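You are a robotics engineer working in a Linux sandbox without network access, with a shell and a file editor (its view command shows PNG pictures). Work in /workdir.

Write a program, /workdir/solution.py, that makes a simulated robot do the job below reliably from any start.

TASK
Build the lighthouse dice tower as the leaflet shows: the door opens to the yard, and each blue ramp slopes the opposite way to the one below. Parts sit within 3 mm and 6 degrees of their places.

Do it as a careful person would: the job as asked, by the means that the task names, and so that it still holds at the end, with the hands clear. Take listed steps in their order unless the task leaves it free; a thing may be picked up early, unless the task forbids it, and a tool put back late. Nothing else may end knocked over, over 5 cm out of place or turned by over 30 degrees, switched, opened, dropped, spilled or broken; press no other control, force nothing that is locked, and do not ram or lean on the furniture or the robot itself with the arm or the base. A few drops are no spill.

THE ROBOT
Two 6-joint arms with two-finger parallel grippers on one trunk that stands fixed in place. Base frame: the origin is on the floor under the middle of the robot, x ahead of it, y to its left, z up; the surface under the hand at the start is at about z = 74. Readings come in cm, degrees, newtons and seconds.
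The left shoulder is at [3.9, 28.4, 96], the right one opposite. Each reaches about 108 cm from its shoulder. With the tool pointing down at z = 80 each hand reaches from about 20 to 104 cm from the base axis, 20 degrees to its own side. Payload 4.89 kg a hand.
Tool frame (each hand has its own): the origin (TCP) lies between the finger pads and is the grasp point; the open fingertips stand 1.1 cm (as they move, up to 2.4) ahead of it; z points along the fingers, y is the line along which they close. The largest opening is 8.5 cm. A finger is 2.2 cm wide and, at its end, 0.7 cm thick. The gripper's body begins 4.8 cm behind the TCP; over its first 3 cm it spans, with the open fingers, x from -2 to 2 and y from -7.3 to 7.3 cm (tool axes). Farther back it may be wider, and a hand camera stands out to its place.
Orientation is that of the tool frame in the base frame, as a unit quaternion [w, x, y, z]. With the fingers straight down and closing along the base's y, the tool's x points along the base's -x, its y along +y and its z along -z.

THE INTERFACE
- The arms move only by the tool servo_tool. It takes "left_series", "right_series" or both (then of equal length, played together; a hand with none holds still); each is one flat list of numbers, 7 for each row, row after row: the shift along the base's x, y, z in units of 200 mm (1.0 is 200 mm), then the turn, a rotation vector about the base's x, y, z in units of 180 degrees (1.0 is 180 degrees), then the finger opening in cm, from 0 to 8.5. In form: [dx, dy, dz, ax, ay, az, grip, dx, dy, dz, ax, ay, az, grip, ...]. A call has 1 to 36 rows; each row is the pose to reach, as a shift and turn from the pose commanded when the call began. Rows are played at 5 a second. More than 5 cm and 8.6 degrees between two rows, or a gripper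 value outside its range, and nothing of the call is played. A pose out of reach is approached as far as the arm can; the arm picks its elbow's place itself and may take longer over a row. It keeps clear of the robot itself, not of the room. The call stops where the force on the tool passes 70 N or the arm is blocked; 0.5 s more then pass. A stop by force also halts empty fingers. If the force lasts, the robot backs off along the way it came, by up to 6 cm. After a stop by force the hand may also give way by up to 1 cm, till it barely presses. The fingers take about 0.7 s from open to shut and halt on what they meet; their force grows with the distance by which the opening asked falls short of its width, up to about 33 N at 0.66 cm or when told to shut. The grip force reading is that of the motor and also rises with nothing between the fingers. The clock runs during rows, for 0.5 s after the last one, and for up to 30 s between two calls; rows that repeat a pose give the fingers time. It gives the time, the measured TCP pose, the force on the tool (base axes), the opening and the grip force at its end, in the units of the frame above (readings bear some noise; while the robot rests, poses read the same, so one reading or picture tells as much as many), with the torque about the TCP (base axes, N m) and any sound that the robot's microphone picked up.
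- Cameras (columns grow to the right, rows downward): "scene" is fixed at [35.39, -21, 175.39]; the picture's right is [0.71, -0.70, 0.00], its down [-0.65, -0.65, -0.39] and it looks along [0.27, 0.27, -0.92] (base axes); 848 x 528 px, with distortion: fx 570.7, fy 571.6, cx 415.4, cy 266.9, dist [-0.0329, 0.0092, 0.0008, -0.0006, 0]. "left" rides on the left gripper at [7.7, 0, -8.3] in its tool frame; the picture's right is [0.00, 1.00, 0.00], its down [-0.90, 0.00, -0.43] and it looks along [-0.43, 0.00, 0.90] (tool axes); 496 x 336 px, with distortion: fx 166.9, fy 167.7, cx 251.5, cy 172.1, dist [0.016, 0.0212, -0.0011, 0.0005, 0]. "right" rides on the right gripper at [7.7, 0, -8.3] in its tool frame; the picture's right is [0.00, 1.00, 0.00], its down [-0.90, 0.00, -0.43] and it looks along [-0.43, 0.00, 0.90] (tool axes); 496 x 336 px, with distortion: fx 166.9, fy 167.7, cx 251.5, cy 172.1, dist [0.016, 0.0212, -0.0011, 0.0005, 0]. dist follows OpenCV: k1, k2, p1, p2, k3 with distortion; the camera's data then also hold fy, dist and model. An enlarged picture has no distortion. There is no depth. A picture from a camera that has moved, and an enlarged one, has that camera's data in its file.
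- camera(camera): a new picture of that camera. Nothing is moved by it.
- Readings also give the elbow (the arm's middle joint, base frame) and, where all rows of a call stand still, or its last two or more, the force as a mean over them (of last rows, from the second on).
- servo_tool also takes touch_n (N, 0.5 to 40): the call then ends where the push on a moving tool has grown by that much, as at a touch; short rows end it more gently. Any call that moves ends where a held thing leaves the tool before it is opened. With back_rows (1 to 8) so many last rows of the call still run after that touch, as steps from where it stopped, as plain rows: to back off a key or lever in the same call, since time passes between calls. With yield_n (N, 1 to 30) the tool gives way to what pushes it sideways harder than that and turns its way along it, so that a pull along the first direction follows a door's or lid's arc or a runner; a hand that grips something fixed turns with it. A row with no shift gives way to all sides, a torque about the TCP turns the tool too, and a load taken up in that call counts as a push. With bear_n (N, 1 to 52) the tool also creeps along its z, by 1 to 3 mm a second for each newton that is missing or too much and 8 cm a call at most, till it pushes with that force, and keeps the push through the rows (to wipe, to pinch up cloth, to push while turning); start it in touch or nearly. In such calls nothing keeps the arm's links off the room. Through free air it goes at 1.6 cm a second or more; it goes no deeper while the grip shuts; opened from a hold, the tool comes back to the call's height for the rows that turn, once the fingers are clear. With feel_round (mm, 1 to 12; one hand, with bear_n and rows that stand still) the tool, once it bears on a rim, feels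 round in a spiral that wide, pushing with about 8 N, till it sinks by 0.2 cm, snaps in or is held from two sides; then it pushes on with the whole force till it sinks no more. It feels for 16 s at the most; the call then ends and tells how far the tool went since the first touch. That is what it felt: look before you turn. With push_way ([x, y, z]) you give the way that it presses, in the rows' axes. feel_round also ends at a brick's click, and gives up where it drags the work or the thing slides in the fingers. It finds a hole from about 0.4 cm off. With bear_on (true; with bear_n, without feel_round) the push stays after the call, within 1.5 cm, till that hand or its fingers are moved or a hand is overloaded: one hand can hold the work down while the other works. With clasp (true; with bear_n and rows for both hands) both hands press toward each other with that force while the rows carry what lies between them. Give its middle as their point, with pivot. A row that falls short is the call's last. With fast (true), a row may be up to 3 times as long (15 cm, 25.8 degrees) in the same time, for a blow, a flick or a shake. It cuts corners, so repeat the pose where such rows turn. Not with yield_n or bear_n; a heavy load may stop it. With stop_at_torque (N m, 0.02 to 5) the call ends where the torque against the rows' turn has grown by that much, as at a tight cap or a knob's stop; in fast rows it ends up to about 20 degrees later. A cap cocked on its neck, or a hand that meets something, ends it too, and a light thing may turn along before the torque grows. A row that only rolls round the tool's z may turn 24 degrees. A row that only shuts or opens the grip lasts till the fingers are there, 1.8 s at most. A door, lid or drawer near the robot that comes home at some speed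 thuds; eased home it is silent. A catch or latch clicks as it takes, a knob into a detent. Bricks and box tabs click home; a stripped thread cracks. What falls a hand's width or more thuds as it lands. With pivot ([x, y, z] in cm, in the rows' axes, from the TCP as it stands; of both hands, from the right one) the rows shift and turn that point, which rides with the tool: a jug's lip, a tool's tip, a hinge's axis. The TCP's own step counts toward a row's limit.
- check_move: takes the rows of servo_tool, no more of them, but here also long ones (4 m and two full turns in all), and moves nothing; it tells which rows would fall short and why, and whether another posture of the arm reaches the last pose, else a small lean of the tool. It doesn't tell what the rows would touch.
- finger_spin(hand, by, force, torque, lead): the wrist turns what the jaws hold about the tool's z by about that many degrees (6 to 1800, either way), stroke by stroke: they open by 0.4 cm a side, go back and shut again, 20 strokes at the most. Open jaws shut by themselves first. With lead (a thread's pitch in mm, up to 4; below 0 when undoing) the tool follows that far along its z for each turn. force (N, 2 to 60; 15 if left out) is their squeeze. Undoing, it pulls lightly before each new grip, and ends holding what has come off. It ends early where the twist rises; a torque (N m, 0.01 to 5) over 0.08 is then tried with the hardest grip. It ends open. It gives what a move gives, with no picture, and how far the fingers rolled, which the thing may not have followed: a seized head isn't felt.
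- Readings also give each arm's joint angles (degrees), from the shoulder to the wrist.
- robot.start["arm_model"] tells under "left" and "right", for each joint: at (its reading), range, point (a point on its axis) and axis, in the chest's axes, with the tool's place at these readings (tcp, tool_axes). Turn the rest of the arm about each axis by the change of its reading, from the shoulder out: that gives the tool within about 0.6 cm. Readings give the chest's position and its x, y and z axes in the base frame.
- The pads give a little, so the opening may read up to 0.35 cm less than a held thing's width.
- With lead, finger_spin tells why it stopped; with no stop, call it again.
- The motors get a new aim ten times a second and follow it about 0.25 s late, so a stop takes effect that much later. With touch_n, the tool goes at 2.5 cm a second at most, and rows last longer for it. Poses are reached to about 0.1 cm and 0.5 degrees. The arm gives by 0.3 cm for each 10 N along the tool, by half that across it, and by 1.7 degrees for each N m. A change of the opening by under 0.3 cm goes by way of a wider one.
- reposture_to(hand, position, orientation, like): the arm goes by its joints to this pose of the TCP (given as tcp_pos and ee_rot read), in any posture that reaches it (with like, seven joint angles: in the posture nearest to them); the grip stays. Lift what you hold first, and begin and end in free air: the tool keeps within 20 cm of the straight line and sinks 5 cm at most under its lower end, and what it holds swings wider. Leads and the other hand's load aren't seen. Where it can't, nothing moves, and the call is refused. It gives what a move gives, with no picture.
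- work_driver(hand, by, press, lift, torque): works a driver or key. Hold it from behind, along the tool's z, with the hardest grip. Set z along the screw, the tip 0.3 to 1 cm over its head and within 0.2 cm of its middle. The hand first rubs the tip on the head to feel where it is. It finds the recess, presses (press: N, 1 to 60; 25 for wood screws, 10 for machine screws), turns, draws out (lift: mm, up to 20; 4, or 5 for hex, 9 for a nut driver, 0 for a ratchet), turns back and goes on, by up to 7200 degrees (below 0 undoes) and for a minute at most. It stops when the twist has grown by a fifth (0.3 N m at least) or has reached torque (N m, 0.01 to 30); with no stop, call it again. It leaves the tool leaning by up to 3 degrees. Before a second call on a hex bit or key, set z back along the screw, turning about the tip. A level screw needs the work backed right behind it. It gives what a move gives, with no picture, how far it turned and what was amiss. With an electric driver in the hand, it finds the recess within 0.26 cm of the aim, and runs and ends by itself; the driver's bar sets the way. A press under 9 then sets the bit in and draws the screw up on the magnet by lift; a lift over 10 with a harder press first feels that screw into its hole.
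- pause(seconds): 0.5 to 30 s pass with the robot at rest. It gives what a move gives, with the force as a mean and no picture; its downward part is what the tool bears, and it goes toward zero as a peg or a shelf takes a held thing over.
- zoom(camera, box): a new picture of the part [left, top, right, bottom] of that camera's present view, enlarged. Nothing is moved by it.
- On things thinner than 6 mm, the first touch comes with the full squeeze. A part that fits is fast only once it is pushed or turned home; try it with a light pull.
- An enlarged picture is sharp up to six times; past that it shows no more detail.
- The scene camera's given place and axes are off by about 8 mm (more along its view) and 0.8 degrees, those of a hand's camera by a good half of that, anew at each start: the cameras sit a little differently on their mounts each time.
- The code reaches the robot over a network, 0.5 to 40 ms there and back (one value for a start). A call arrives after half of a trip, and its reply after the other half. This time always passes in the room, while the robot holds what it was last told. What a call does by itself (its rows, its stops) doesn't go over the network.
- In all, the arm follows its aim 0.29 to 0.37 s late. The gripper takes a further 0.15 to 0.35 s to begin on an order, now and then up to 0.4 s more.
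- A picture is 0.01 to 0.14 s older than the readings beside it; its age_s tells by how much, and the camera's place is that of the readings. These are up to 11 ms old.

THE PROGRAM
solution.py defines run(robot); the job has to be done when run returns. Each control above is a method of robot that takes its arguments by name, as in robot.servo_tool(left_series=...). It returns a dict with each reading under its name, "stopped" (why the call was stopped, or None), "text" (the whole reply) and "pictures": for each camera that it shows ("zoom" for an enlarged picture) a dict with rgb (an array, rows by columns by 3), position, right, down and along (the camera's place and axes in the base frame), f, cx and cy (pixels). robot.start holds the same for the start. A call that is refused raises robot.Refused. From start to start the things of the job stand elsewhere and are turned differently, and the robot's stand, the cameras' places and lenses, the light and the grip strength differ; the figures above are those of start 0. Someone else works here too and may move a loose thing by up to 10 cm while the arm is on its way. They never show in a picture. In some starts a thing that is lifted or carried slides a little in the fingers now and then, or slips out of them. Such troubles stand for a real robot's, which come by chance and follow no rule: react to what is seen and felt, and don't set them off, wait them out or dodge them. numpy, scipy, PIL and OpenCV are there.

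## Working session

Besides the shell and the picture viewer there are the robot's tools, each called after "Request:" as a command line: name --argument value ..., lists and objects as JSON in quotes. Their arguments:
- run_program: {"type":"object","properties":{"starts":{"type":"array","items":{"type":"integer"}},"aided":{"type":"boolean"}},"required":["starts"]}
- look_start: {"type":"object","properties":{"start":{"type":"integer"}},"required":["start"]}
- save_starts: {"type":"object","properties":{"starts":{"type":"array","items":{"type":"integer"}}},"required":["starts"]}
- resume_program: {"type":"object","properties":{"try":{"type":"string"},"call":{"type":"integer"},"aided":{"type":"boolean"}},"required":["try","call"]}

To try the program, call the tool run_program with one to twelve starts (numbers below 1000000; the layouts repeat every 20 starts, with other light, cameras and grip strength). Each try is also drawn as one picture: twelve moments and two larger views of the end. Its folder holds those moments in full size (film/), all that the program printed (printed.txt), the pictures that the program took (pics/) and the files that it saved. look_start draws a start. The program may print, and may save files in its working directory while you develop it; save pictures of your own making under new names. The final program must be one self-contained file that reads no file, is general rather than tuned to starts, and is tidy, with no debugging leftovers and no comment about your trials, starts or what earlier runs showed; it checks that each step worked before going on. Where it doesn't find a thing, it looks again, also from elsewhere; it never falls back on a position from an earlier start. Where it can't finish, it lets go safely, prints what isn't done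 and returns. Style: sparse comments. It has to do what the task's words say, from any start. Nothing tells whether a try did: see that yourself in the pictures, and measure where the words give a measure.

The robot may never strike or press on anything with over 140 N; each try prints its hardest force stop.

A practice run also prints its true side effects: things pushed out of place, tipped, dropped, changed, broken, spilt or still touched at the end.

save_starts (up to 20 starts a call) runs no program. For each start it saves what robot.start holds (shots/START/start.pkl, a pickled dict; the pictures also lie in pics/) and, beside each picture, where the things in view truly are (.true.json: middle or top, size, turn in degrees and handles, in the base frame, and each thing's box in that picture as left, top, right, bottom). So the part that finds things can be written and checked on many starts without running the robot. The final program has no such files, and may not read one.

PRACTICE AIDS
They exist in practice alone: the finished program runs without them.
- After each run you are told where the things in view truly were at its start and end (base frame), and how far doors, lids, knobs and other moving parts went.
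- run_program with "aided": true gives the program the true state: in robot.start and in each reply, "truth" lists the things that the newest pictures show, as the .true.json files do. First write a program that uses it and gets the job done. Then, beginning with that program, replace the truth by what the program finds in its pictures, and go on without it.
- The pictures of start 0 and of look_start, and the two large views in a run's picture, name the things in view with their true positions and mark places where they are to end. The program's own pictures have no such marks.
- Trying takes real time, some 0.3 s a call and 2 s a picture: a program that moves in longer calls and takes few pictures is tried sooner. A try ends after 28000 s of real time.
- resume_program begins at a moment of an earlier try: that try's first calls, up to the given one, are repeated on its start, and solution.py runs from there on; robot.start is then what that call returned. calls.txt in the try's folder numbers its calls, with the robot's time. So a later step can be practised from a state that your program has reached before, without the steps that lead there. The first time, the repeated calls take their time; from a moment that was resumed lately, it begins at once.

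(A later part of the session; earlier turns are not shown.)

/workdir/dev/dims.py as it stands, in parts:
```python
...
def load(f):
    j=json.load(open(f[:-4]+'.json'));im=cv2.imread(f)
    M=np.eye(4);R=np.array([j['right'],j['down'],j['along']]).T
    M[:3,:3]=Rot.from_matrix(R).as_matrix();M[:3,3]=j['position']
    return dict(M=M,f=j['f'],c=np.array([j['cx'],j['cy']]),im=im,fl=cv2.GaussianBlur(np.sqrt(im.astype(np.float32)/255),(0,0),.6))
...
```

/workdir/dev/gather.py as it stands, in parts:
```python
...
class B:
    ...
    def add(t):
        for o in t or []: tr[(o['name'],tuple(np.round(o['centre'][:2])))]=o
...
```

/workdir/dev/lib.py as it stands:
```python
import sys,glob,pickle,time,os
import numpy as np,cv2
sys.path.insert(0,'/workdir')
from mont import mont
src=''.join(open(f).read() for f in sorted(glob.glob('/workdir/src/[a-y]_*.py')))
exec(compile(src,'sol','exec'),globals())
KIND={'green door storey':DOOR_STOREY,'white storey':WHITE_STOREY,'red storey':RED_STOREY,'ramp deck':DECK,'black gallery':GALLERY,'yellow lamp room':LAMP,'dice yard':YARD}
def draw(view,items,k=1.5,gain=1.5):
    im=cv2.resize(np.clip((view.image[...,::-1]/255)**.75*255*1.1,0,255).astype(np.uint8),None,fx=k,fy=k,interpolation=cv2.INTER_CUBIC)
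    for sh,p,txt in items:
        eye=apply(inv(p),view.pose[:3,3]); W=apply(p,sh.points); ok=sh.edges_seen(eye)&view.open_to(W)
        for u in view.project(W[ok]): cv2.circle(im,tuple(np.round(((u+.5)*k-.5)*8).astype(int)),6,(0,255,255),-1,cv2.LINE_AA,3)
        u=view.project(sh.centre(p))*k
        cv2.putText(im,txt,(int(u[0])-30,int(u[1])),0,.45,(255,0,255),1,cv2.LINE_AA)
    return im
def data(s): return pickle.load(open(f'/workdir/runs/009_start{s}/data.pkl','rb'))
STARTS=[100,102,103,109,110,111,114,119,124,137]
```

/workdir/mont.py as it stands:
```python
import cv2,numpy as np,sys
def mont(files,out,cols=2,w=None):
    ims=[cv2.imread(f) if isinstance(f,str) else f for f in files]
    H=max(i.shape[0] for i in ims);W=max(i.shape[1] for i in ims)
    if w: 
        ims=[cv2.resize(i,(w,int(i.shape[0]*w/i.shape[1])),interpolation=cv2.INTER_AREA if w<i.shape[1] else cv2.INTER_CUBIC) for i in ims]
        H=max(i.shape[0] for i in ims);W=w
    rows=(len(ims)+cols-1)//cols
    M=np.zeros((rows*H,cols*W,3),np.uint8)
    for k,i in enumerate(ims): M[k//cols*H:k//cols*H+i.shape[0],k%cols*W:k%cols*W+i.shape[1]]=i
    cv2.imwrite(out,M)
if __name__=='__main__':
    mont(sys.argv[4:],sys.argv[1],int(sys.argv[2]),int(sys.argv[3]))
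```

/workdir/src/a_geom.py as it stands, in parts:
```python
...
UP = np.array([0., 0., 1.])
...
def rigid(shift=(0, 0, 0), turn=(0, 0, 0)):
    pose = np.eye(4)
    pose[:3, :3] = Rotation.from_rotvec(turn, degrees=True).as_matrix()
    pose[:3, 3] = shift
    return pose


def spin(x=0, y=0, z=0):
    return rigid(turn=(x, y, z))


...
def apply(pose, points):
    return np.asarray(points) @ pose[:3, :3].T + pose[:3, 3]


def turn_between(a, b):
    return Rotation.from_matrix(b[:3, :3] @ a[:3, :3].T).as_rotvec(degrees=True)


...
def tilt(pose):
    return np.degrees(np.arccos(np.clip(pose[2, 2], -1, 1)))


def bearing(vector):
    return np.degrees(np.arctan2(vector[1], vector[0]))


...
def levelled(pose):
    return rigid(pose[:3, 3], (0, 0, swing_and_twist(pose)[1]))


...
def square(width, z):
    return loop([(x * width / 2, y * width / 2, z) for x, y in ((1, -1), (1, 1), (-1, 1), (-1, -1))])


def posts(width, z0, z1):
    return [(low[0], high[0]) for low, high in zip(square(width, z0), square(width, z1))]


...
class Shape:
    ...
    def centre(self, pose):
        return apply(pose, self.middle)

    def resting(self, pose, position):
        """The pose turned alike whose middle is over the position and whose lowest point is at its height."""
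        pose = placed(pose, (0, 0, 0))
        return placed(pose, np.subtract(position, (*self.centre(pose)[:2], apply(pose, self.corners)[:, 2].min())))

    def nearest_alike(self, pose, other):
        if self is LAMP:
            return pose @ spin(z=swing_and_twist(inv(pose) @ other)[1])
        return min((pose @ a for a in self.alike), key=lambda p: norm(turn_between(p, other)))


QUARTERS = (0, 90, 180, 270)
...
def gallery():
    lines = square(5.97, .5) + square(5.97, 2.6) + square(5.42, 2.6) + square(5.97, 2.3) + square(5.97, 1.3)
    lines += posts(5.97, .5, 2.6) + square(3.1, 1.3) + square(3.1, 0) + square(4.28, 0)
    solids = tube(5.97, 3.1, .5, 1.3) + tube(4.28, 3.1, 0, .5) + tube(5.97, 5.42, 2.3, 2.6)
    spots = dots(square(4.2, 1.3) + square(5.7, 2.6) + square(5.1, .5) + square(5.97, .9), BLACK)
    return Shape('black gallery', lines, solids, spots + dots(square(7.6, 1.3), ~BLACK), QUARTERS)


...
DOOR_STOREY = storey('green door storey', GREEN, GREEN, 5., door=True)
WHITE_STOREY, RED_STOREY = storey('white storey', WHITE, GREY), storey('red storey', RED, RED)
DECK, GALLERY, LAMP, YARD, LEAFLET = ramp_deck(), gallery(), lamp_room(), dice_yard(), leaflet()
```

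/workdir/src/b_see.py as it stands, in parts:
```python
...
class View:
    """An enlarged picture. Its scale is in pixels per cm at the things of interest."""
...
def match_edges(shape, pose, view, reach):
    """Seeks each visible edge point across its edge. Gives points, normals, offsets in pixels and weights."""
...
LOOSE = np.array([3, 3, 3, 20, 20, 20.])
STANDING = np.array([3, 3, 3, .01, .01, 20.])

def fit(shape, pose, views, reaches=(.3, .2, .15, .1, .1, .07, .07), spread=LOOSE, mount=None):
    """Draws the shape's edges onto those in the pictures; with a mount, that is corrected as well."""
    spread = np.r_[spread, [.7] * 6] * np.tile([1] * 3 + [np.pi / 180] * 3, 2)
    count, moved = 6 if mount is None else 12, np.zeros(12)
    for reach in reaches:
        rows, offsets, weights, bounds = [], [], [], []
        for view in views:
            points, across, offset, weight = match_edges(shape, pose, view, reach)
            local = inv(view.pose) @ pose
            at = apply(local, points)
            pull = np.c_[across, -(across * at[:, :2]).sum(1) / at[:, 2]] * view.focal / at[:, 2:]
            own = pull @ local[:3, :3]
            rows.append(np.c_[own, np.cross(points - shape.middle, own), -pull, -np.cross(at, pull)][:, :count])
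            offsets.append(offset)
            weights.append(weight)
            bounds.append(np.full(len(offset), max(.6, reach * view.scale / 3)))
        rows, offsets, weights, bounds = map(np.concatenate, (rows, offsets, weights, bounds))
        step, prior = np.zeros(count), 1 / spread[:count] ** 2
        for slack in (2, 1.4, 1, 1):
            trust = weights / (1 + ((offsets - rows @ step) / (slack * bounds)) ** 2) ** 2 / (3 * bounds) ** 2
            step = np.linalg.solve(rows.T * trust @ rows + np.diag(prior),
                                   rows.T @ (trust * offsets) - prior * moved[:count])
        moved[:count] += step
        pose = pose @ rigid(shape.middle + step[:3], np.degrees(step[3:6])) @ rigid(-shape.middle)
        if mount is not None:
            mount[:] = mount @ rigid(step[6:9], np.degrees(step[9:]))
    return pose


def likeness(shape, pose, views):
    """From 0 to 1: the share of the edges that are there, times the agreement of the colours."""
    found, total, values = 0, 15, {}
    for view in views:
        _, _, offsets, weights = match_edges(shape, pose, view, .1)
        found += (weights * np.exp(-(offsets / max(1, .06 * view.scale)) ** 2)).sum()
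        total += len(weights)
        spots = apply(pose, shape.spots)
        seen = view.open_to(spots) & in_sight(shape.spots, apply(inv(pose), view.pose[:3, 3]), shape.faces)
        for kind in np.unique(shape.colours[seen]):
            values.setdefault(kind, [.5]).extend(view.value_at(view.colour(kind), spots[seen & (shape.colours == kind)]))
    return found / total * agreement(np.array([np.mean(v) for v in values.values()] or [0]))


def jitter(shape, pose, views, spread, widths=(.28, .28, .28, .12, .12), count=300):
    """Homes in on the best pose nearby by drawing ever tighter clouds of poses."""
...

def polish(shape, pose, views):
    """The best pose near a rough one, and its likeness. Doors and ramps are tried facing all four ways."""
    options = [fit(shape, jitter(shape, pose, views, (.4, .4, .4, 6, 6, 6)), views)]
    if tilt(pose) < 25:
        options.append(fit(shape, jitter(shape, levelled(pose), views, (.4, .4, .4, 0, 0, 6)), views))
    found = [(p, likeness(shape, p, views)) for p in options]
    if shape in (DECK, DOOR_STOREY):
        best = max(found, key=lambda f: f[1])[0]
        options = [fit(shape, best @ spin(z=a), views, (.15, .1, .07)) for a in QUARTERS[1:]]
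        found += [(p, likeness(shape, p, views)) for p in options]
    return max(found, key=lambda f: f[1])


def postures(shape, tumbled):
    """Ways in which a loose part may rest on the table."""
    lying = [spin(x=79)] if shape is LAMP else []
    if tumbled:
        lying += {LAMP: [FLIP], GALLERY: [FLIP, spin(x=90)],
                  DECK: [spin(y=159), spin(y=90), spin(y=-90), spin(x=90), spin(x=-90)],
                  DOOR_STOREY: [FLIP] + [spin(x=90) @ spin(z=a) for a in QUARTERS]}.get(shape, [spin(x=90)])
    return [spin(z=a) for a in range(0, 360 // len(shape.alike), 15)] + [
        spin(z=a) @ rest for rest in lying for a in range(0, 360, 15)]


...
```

View /workdir/pics/a.png

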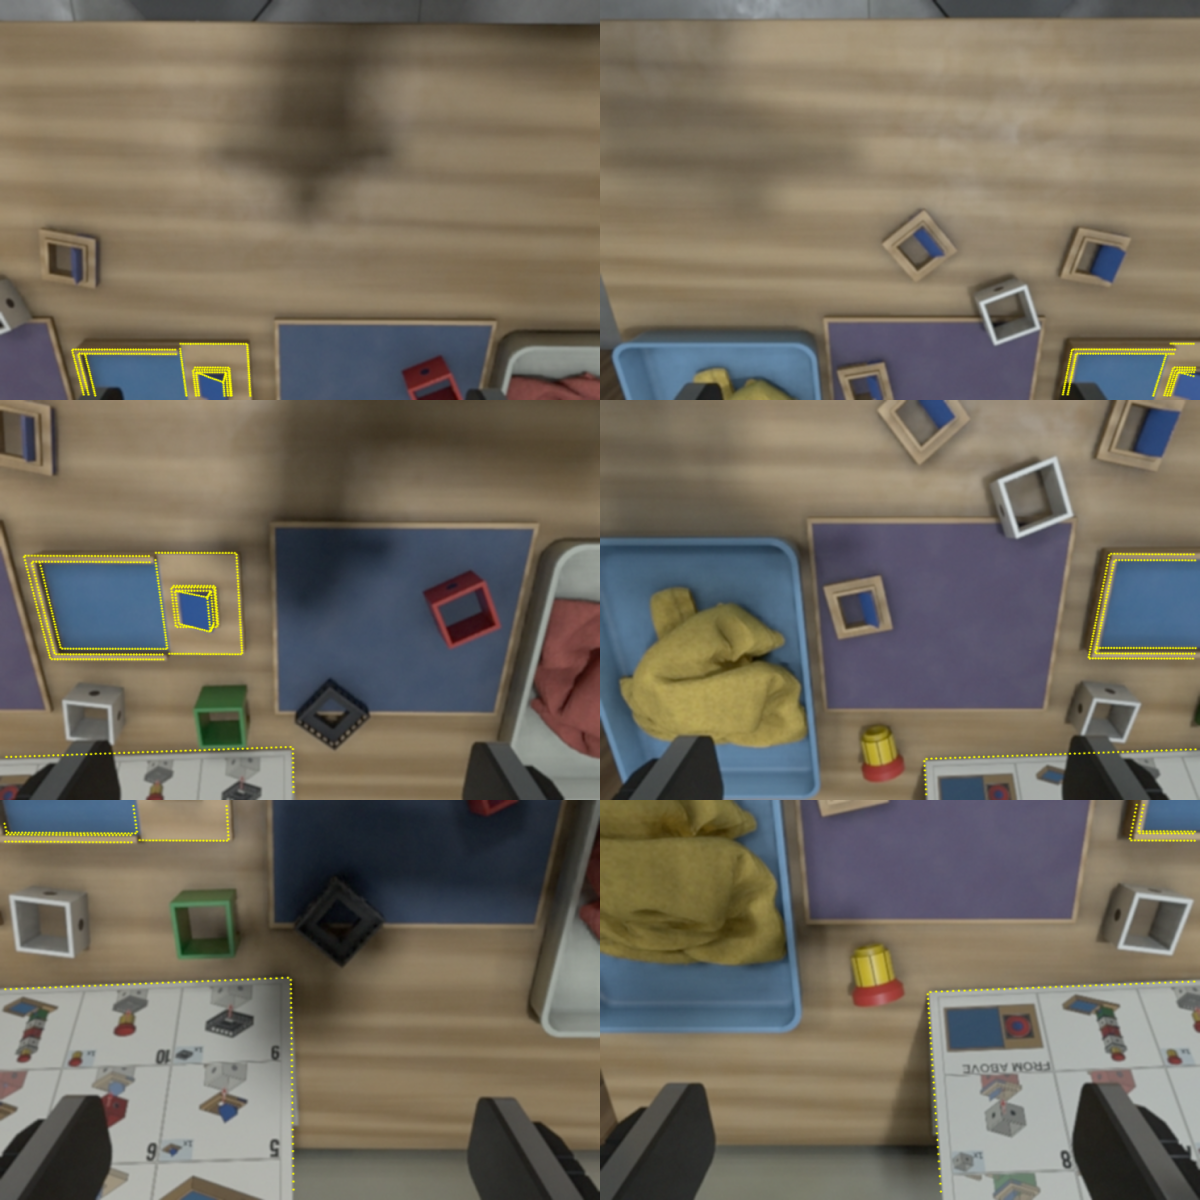

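```bash
cd /workdir; python3 - <<'E'
s=open('src/b_see.py').read()
a=s.index('def fit(');b=s.index('def likeness')
s=s[:a]+'''def fit(shape, pose, views, reaches=(.3, .2, .15, .1, .1, .07, .07), spread=LOOSE, mounts=()):
    """Draws the shape's edges onto those in the pictures. The given camera mounts are corrected with it."""
    prior = 1 / (np.r_[spread, [.7] * 6 * len(mounts)].reshape(-1, 2, 3) * [[1], [np.pi / 180]]).ravel() ** 2
    moved = np.zeros(len(prior))
    for reach in reaches:
        matches = []
        for view in views:
            points, across, offsets, weights = match_edges(shape, pose, view, reach)
            local = inv(view.pose) @ pose
            at = apply(local, points)
            pull = np.c_[across, -(across * at[:, :2]).sum(1) / at[:, 2]] * view.focal / at[:, 2:]
            own = pull @ local[:3, :3]
            rows = [own, np.cross(points - shape.middle, own)]
            rows += [-np.c_[pull, np.cross(at, pull)] * (mount is view.mount) for mount in mounts]
            matches.append((np.hstack(rows), offsets, weights, np.full(len(at), max(.6, reach * view.scale / 3))))
        rows, offsets, weights, bounds = map(np.concatenate, zip(*matches))
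        step = np.zeros(len(prior))
        for slack in (2, 1.4, 1, 1):
            trust = weights / (1 + ((offsets - rows @ step) / (slack * bounds)) ** 2) ** 2 / (3 * bounds) ** 2
            step = np.linalg.solve(rows.T * trust @ rows + np.diag(prior), rows.T @ (trust * offsets) - prior * moved)
        moved += step
        changes = [rigid(s[:3], np.degrees(s[3:])) for s in step.reshape(-1, 6)]
        pose = pose @ rigid(shape.middle) @ changes[0] @ rigid(-shape.middle)
        for mount, change in zip(mounts, changes[1:]):
            mount[:] = mount @ change
    return pose


'''+s[b:]
open('src/b_see.py','w').write(s)
E
cat > dev/t3.py <<'E'
from lib import *
for s in map(int,sys.argv[1:]):
    t=time.time()
    shots,tr=data(s); mounts={h:np.eye(4) for h in HANDS}
    V=[View(x['pic'],45,mounts[x['hand']]) for x in shots if x['tag']=='survey']
    o=[o for o in tr if o['name']=='dice yard'][0]; O=np.add(o['centre'],[0,5.5,-1.9])
    y=rigid(O+[.5,.5,.5],(0,0,-89)); A=[]
    for h in HANDS:
        C=[View(x['pic'],norm(x['pic']['position']-O),mounts[h]) for x in shots if x['tag']=='cal' and x['hand']==h]; A+=C
        p=jitter(YARD,levelled(y),C[:1],(.5,.5,.5,0,0,1)); p=fit(YARD,p,C[:1],spread=STANDING)
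        for n in (2,4):
            p=fit(YARD,p,C[:n],(1,1,.7,.5,.4,.3,.2),STANDING,[mounts[h]])
    p=fit(YARD,p,A+V,(.5,.5,.4,.3,.3,.2,.2,.15,.1,.1,.07,.07),STANDING,list(mounts.values()))
    print(s,(p[:3,3]-O).round(3),round(bearing(p[:,0]),2),[round(likeness(YARD,p,[c]),2) for c in A],[(m[:3,3].round(2),turn_between(np.eye(4),m).round(2)) for m in mounts.values()])
    pickle.dump((mounts,p[:3,3]-O),open(f'm{s}.pkl','wb'))
E
cat > dev/t4.py <<'E'
from lib import *
res={}; keep=[]
for s in STARTS:
    shots,tr=data(s); mounts,off=pickle.load(open(f'm{s}.pkl','rb'))
    P=[x for x in shots if isinstance(x['tag'],tuple)]
    for a,b in zip(P[::2],P[1::2]):
        o=a['tag'][1]; sh=KIND[o['name']]
        if len(sys.argv)>1 and sys.argv[1] not in sh.name: continue
        V=[View(x['pic'],norm(x['pic']['position']-o['centre']),mounts[x['hand']]) for x in (a,b)]
        p0=sh.resting(spin(z=o['yaw']),np.r_[np.add(o['centre'][:2],[.3,-.3]),o['foot_top_z'][0]+.3])
        if o['tilt']>30: continue
        S=[polish(sh,p0,[v]) for v in V]
        j=fit(sh,max(S,key=lambda f:f[1])[0],V)
        c=sh.centre(j)
        row=[*(c-o['centre'])[:2],j[2,3]-off[2]-o['foot_top_z'][0] if o['tilt']==0 else np.nan,tilt(j)-o['tilt']]
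        for (p,l),v in zip(S,V):
            p=sh.nearest_alike(p,j); ray=c-v.pose[:3,3]; ray/=norm(ray)
            row+=[l,(sh.centre(p)-c)@ray,norm(turn_between(p,j))]
        res.setdefault(sh.name,[]).append(row); keep.append((s,sh.name,j,a,b,o,off))
        if min(row[4],row[7])<.4 or max(row[6],row[9])>2.5: print(s,o['name'],o['centre'],o['tilt'],np.round(row,2))
np.set_printoptions(suppress=True,linewidth=150)
print('dx dy dz tilt | like depth rot | like depth rot')
for k,r in res.items():
    r=np.array(r); m=np.nanmedian(r,0); print(k,len(r),'\n med',m.round(3),'\n mad',(np.nanmedian(abs(r-m),0)*1.48).round(3))
if len(sys.argv)==1: pickle.dump(keep,open('close.pkl','wb'))
E
cd dev; export OMP_NUM_THREADS=1 OPENBLAS_NUM_THREADS=1; (python3 t3.py 102 103 109 110 111 > o1.txt &  python3 t3.py 114 119 124 137 100 > o2.txt; wait); cat o1.txt o2.txt | sed 's/np.float64//g;s/array//g;s/[()]//g;s/  */ /g'; time python3 t4.py
```

```text
102 [-0.08 -0.02 -0.042] -89.94 [0.7, 0.65, 0.74, 0.63, 0.73, 0.68, 0.59, 0.54] [[-0.2 , 0.38, -1.34], [ 0.1 , 0.35, -0.12], [-0.08, -0.06, -0.36], [-0.1 , 0.66, 0.32]]
103 [ 0.001 0.09 -0.119] -90.0 [0.62, 0.69, 0.74, 0.67, 0.71, 0.7, 0.63, 0.7] [[ 0.66, -0.3 , 0.04], [ 0.39, -0.6 , 0.1 ], [-0.2 , -0.39, 0.36], [-0.34, -0.2 , -0.22]]
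109 [-0.044 0.063 0.004] -89.98 [0.57, 0.6, 0.66, 0.66, 0.71, 0.62, 0.6, 0.69] [[ 0.03, -0.39, 0.43], [ 0.51, -0.09, 0.34], [0.19, 0.25, 0.1 ], [-0.03, 0.31, -0.4 ]]
110 [-0.004 -0.007 -0.029] -89.99 [0.68, 0.59, 0.71, 0.71, 0.68, 0.58, 0.6, 0.63] [[ 0.43, -0.11, 0.1 ], [ 0.08, 0.23, -0.47], [0.04, 0.13, 0.58], [0.08, 0.21, 0.69]]
111 [ 0.031 -0.047 0.065] -90.0 [0.69, 0.61, 0.72, 0.71, 0.7, 0.6, 0.51, 0.6] [[-0.28, 0.35, 0.49], [-0.67, 0.25, -0.09], [ 0.2 , 0.31, -0.05], [-0.02, 0.16, -0.05]]
114 [ 0.079 -0.062 -0.056] -89.91 [0.65, 0.66, 0.72, 0.65, 0.68, 0.65, 0.63, 0.71] [[ 0.15, -0.15, -0.18], [ 0.5 , -0.05, -0.22], [ 0.11, 0.19, -0.82], [ 0.38, -0.12, 0.24]]
119 [ 0.057 -0.02 -0.045] -89.96 [0.66, 0.59, 0.68, 0.7, 0.67, 0.65, 0.56, 0.58] [[ 0.09, -0.02, 0.02], [-0.07, 0.33, 0.29], [ 0.03, 0.11, -0.02], [0.62, 0.12, 0.26]]
124 [0.036 0.028 0.019] -89.96 [0.63, 0.65, 0.69, 0.61, 0.74, 0.63, 0.59, 0.67] [[-0.17, 0.3 , 0.67], [0.18, 0.67, 0.12], [ 0.15, -0.29, -0.28], [ 0.06, -0.01, -0.01]]
137 [ 0.058 -0.04 -0.044] -90.0 [0.59, 0.71, 0.71, 0.68, 0.68, 0.73, 0.61, 0.67] [[-0.47, 0.29, -0.52], [ 0.38, -0.45, 0.47], [-0.05, 0.15, 0.53], [ 0.1 , -0.33, 0.05]]
100 [0.095 0.006 0.049] -90.0 [0.69, 0.54, 0.74, 0.59, 0.63, 0.61, 0.6, 0.68] [[0.17, 0.05, 0.51], [-0.07, 0.09, -0.31], [0.27, 0.24, 0.48], [-0.14, -0.18, 0.04]]
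103 ramp deck [50.3, -22.5, 75.6] 0 [-0.000e+00  1.000e-01 -9.000e-02  7.800e-01  7.000e-01  0.000e+00
  1.000e-01  2.000e-02  7.600e-01  9.014e+01]
109 black gallery [73.4, 29.6, 75.5] 4 [ 0.14 -0.01   nan -2.42  0.64  0.13  1.99  0.52  0.86  4.79]
110 green door storey [51.0, -32.8, 77.0] 10 [-0.03 -0.03   nan -0.28  0.52  0.01  0.31  0.47  0.49  7.14]
111 black gallery [77.8, 17.1, 75.8] 13 [0.3  0.07  nan 1.68 0.6  0.39 8.43 0.66 0.04 2.73]
119 ramp deck [78.6, -9.5, 76.2] 13 [ 0.08 -0.03   nan  0.03  0.74 -0.01  0.22  0.58  0.07  4.14]
124 black gallery [77.6, 36.1, 75.8] 14 [ 0.3  -0.28   nan -1.43  0.44  0.53 16.89  0.49  0.06  0.4 ]
137 black gallery [82.2, 8.6, 75.9] 15 [ 3.800e-01 -8.000e-02        nan -1.139e+01  5.500e-01  1.000e-02
  5.400e-01  5.500e-01 -1.800e-01  1.568e+01]
dx dy dz tilt | like depth rot | like depth rot
red storey 10 
 med [ 0.063 -0.024 -0.013  0.279  0.701 -0.013  0.301  0.647  0.061  0.228] 
 mad [0.077 0.013 0.016 0.042 0.029 0.026 0.189 0.035 0.02  0.038]
black gallery 10 
 med [ 0.098 -0.033  0.024  0.177  0.638  0.082  0.715  0.611  0.037  0.454] 
 mad [0.15  0.038 0.026 0.303 0.073 0.093 0.555 0.081 0.053 0.198]
green door storey 10 
 med [ 0.061 -0.01  -0.021  0.24   0.64   0.006  0.185  0.682  0.05   0.233] 
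 mad [0.075 0.05  0.027 0.034 0.074 0.02  0.156 0.044 0.032 0.153]
ramp deck 30 
 med [ 0.024 -0.005 -0.022  0.504  0.761  0.01   0.364  0.769  0.014  0.468] 
 mad [0.066 0.057 0.061 0.35  0.059 0.037 0.226 0.055 0.046 0.405]
white storey 20 
 med [ 0.045 -0.023 -0.016  0.333  0.705  0.004  0.191  0.68   0.037  0.154] 
 mad [0.059 0.049 0.028 0.133 0.072 0.025 0.043 0.06  0.032 0.049]
lamp room 9 
 med [ 0.067 -0.018  0.011  0.322  0.627 -0.01   0.158  0.762 -0.002  0.085] 
 mad [0.019 0.019 0.025 0.078 0.119 0.022 0.071 0.089 0.038 0.043]
real	0m35.716s
user	0m34.705s
sys	0m0.:00s
```

```bash
cd /workdir/dev; cat > t5.py <<'E'
from lib import *
K=pickle.load(open('close.pkl','rb')); ims=[]
sel=eval(sys.argv[1])
for s,name,j,a,b,o,off in K:
    if sel(s,name,o):
        mounts,_=pickle.load(open(f'm{s}.pkl','rb'))
        for x in (a,b):
            v=View(x['pic'],norm(x['pic']['position']-o['centre']),mounts[x['hand']])
            ims+=[draw(v,[],1.3)[:,90:-90],draw(v,[(KIND[o['name']],j,'')],1.3)[:,90:-90]]
mont(ims,'../pics/a.png',4,464)
E
python3 t5.py "lambda s,n,o:'gall' in n and s in(109,111,124,102)"
```

```text
(no output)
```

View /workdir/pics/a.png

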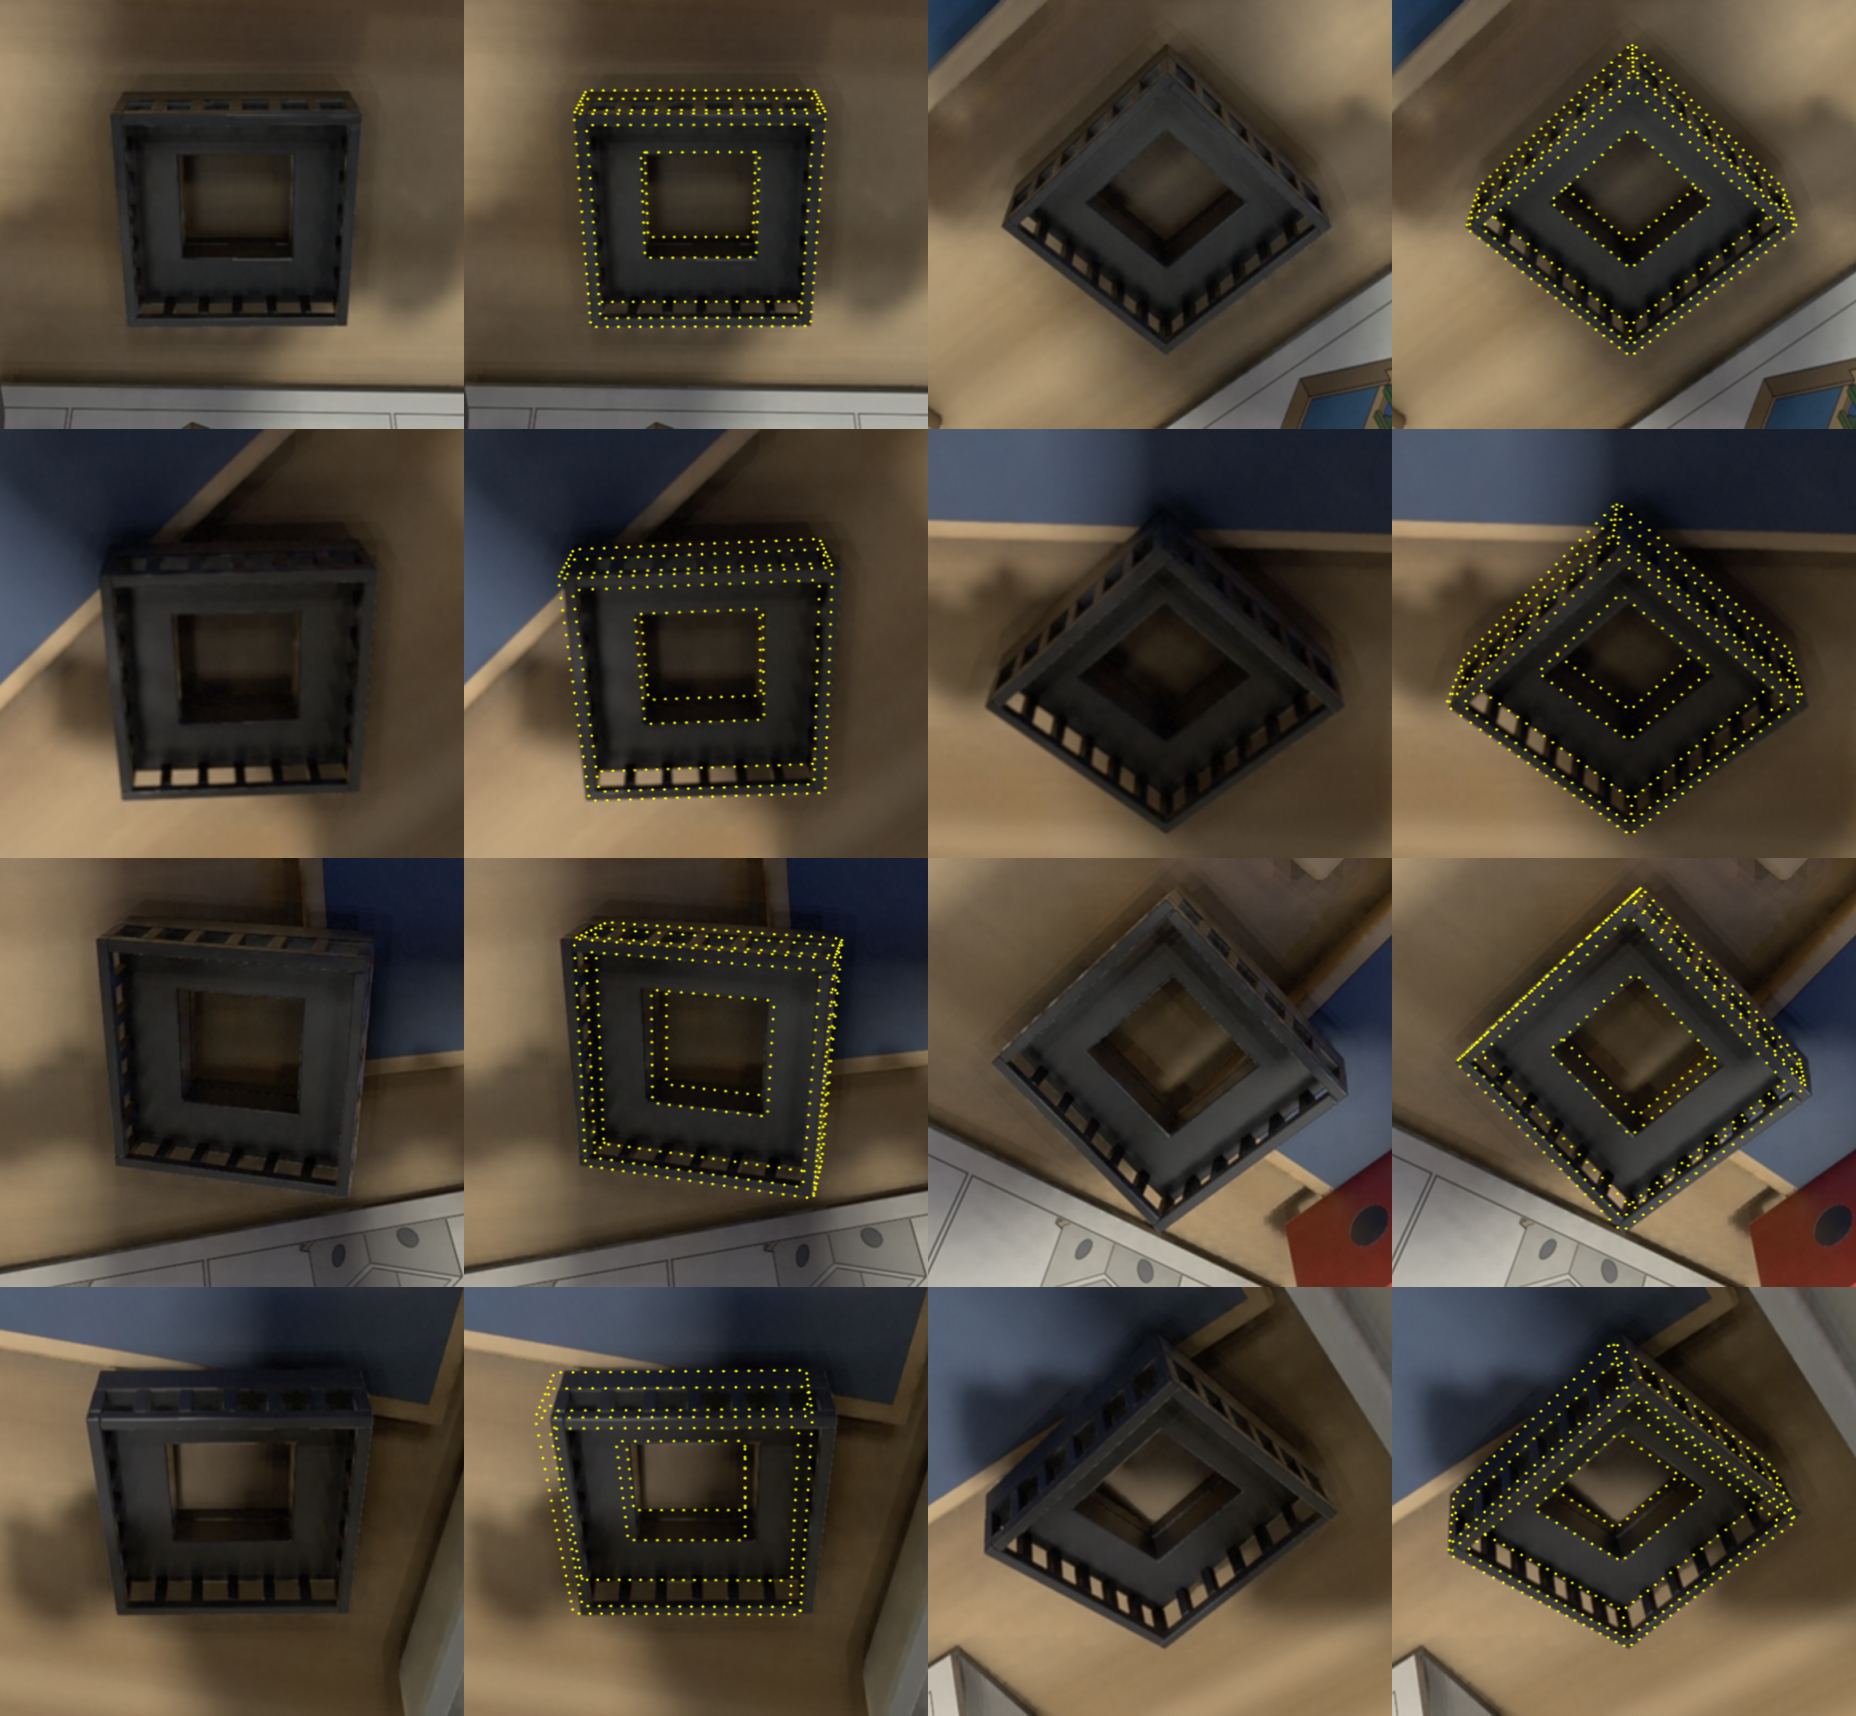

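```bash
cd /workdir; python3 - <<'E'
s=open('src/b_see.py').read()
a=s.index('def polish(');b=s.index('def postures')
s=s[:a]+'''def polish(shape, pose, views, hops=0):
    """The best pose near a rough one, and its likeness. Doors and ramps are tried facing all four ways."""
    def better(best, start, reaches=(.3, .2, .15, .1, .1, .07, .07)):
        tried = fit(shape, start, views, reaches)
        return max(best, (tried, likeness(shape, tried, views)), key=lambda found: found[1])

    best = better((pose, -1), jitter(shape, pose, views, (.4, .4, .4, 6, 6, 6)))
    if tilt(pose) < 25:
        best = better(best, jitter(shape, levelled(pose), views, (.4, .4, .4, 0, 0, 6)))
    for step in np.random.default_rng(0).normal(size=(hops, 6)) * (.2, .2, .3, 6, 6, 2):
        best = better(best, best[0] @ rigid(shape.middle + step[:3], step[3:]) @ rigid(-shape.middle))
    if shape in (DECK, DOOR_STOREY):
        for start in [best[0] @ spin(z=a) for a in QUARTERS[1:]]:
            best = better(best, start, (.15, .1, .07))
    return best


'''+s[b:]
open('src/b_see.py','w').write(s)
s=open('src/a_geom.py').read()
s=s.replace("lines += posts(5.97, .5, 2.6) + square(3.1, 1.3)","lines += posts(5.97, .5, 2.6) + square(5.42, 2.3) + square(3.1, 1.3)")
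open('src/a_geom.py','w').write(s)
E
cd dev; sed -i 's/S=\[polish(sh,p0,\[v\]) for v in V\]/S=[polish(sh,p0,[v],16) for v in V]/' t4.py; sed -i 's/^res={}; keep=\[\]/res={}; keep=[]; np.set_printoptions(suppress=True,linewidth=150)/' t4.py; export OMP_NUM_THREADS=1 OPENBLAS_NUM_THREADS=1; time python3 t4.py
cat > t6.py <<'E'
from lib import *
K=pickle.load(open('close.pkl','rb'))
for sh in (DECK,GALLERY,WHITE_STOREY,RED_STOREY,DOOR_STOREY,LAMP):
    items=[]
    for s,name,j,a,b,o,off in K:
        if name!=sh.name or o['tilt']>0 or (s,o['centre'][0])==(103,50.3): continue
        mounts,_=pickle.load(open(f'm{s}.pkl','rb'))
        V=[View(x['pic'],norm(x['pic']['position']-o['centre']),mounts[x['hand']]) for x in (a,b)]
        p=levelled(j); p[2,3]=o['foot_top_z'][0]+off[2]
        items.append([p,V])
    P=sh.points; T=sh.tangents
    if sh is LAMP: rad=np.c_[P[:,:2]/norm(P[:,:2],axis=1)[:,None],0*P[:,0]]
    else: rad=np.cross(T,UP); rad/=norm(rad,axis=1)[:,None]+1e-9; rad*=np.sign((rad*P).sum(1))[:,None]
    keys=[(round(float(r@p),2),round(float(p[2]),2))+((tuple(r.round().astype(int).tolist()),) if sh is DECK and round(float(p[2]),2) in(.55,3.3) else ()) if abs(t[2])<.01 else None for p,t,r in zip(P,T,rad)]
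    G=sorted({k for k in keys if k}); gi=np.array([G.index(k) if k else -1 for k in keys]); tot=np.zeros((len(G),2))
    for it in range(6):
        rows=[[] for g in G]
        for item in items:
            item[0]=p=fit(sh,item[0],item[1],(.1,.07),np.array([3,3,.001,.01,.01,20]))
            for v in item[1]:
                pts,ac,of,w=match_edges(sh,p,v,.12); idx=np.array([np.flatnonzero((P==q).all(1))[0] for q in pts])
                local=inv(v.pose)@p; at=apply(local,pts); own=(np.c_[ac,-(ac*at[:,:2]).sum(1)/at[:,2]]*v.focal/at[:,2:])@local[:3,:3]
                for i,o_,f,ww in zip(idx,own,of,w):
                    if gi[i]>=0: rows[gi[i]].append((o_@rad[i],o_[2],f,ww))
        info=[]
        for g,r in enumerate(rows):
            if len(r)<20: info.append(None);continue
            r=np.array(r); w=r[:,3]/(1+(r[:,2]/1.5)**2)
            d=np.linalg.solve(r[:,:2].T*w@r[:,:2]+np.eye(2)*300,r[:,:2].T@(w*r[:,2])); tot[g]+=d
            P[gi==g]+=rad[gi==g]*d[0]+UP*d[1]; info.append((len(r),r[:,3].mean().round(2),np.median(abs(r[:,2])).round(2)))
    print(sh.name)
    for g,t,i in zip(G,tot,info):
        if i: print('  ',g,'-> width %.3f z %.3f'%(2*(g[0]+t[0]),g[1]+t[1]),*i)
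E
python3 t6.py
```

```text
103 ramp deck [50.3, -22.5, 75.6] 0 [-0.    0.11 -0.09  0.78  0.7  -0.    0.33  0.03  1.11 25.49]
109 black gallery [73.4, 29.6, 75.5] 4 [ 0.05  0.09   nan -0.45  0.67  0.04  0.72  0.53  1.26  6.83]
124 black gallery [77.6, 36.1, 75.8] 14 [ 0.23 -0.03   nan -1.46  0.43  0.55 16.19  0.5   0.3   1.22]
137 black gallery [82.2, 8.6, 75.9] 15 [ 0.05 -0.09   nan -0.15  0.64  0.02  0.24  0.55  0.27  4.22]
dx dy dz tilt | like depth rot | like depth rot
red storey 10 
 med [ 0.063 -0.024 -0.013  0.278  0.701 -0.013  0.302  0.647  0.061  0.216] 
 mad [0.077 0.013 0.016 0.043 0.029 0.026 0.161 0.033 0.02  0.065]
black gallery 10 
 med [ 0.042 -0.034  0.034  0.097  0.657  0.02   0.474  0.61   0.057  0.533] 
 mad [0.06  0.025 0.021 0.271 0.07  0.03  0.277 0.09  0.077 0.479]
green door storey 10 
 med [ 0.061 -0.01  -0.021  0.241  0.64   0.008  0.183  0.683  0.038  0.256] 
 mad [0.075 0.05  0.027 0.036 0.074 0.02  0.153 0.043 0.032 0.117]
ramp deck 30 
 med [ 0.024 -0.005 -0.022  0.511  0.761  0.01   0.366  0.772  0.014  0.304] 
 mad [0.066 0.057 0.061 0.343 0.052 0.037 0.191 0.052 0.03  0.25 ]
white storey 20 
 med [ 0.045 -0.023 -0.016  0.332  0.705  0.004  0.184  0.68   0.037  0.155] 
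 mad [0.059 0.049 0.028 0.135 0.073 0.025 0.045 0.06  0.032 0.045]
lamp room 9 
 med [ 0.067 -0.018  0.011  0.322  0.627 -0.009  0.169  0.762 -0.004  0.107] 
 mad [0.019 0.021 0.025 0.078 0.119 0.022 0.08  0.089 0.036 0.075]
ramp deck
   (0.05, 0.55, (-1, 0, 0)) -> width 0.164 z 0.632 571 0.79 0.62
   (1.8, 3.3, (-1, 0, 0)) -> width 3.576 z 3.308 624 0.98 0.56
   (1.81, 0.0) -> width 3.633 z 0.068 727 0.97 0.33
   (1.81, 1.8) -> width 3.634 z 1.792 1993 1.0 0.33
   (2.14, 1.8) -> width 4.297 z 1.767 2636 0.97 0.4
   (2.88, 0.5) -> width 5.724 z 0.455 1539 0.98 0.31
   (2.88, 1.3) -> width 5.775 z 1.276 3749 0.98 0.35
black gallery
   (1.55, 0.0) -> width 3.094 z -0.020 268 0.94 0.47
   (1.55, 1.3) -> width 3.053 z 1.410 480 1.0 0.45
   (2.71, 2.6) -> width 5.418 z 2.596 864 1.0 0.46
   (2.98, 0.5) -> width 6.067 z 0.686 360 0.96 0.48
   (2.98, 1.3) -> width 5.954 z 1.355 720 0.99 0.53
   (2.98, 2.3) -> width 5.953 z 2.267 360 1.0 0.24
   (2.98, 2.6) -> width 5.949 z 2.601 960 1.0 0.42
white storey
   (2.21, 0.0) -> width 4.411 z 0.065 845 0.99 0.21
   (2.21, 4.0) -> width 4.419 z 3.986 1800 1.0 0.34
   (2.59, 0.0) -> width 5.139 z -0.027 765 1.0 0.21
   (2.59, 4.0) -> width 5.187 z 3.982 2040 0.99 0.31
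red storey
   (2.21, 0.0) -> width 4.445 z 0.023 504 1.0 0.25
   (2.21, 4.0) -> width 4.434 z 3.983 1080 1.0 0.35
   (2.59, 0.0) -> width 5.230 z 0.115 459 1.0 0.19
   (2.59, 4.0) -> width 5.137 z 4.008 1224 1.0 0.47
green door storey
   (2.21, 0.0) -> width 4.443 z 0.018 330 0.97 0.34
   (2.21, 3.2) -> width 4.393 z 3.289 99 1.0 0.13
   (2.21, 5.0) -> width 4.438 z 4.972 960 1.0 0.32
   (2.59, 0.0) -> width 5.214 z 0.065 289 1.0 0.21
   (2.59, 3.2) -> width 5.225 z 3.290 77 1.0 0.27
   (2.59, 5.0) -> width 5.158 z 4.980 1088 1.0 0.4
lamp room
   (1.88, 0.5) -> width 3.783 z 0.599 364 1.0 0.31
   (2.28, 5.2) -> width 4.562 z 5.212 864 1.0 0.25
   (2.59, 4.2) -> width 5.178 z 4.198 392 1.0 0.28
   (2.59, 5.2) -> width 5.190 z 5.202 864 1.0 0.24
real	2m31.229s
user	2m29.599s
sys	0m0.899s
```

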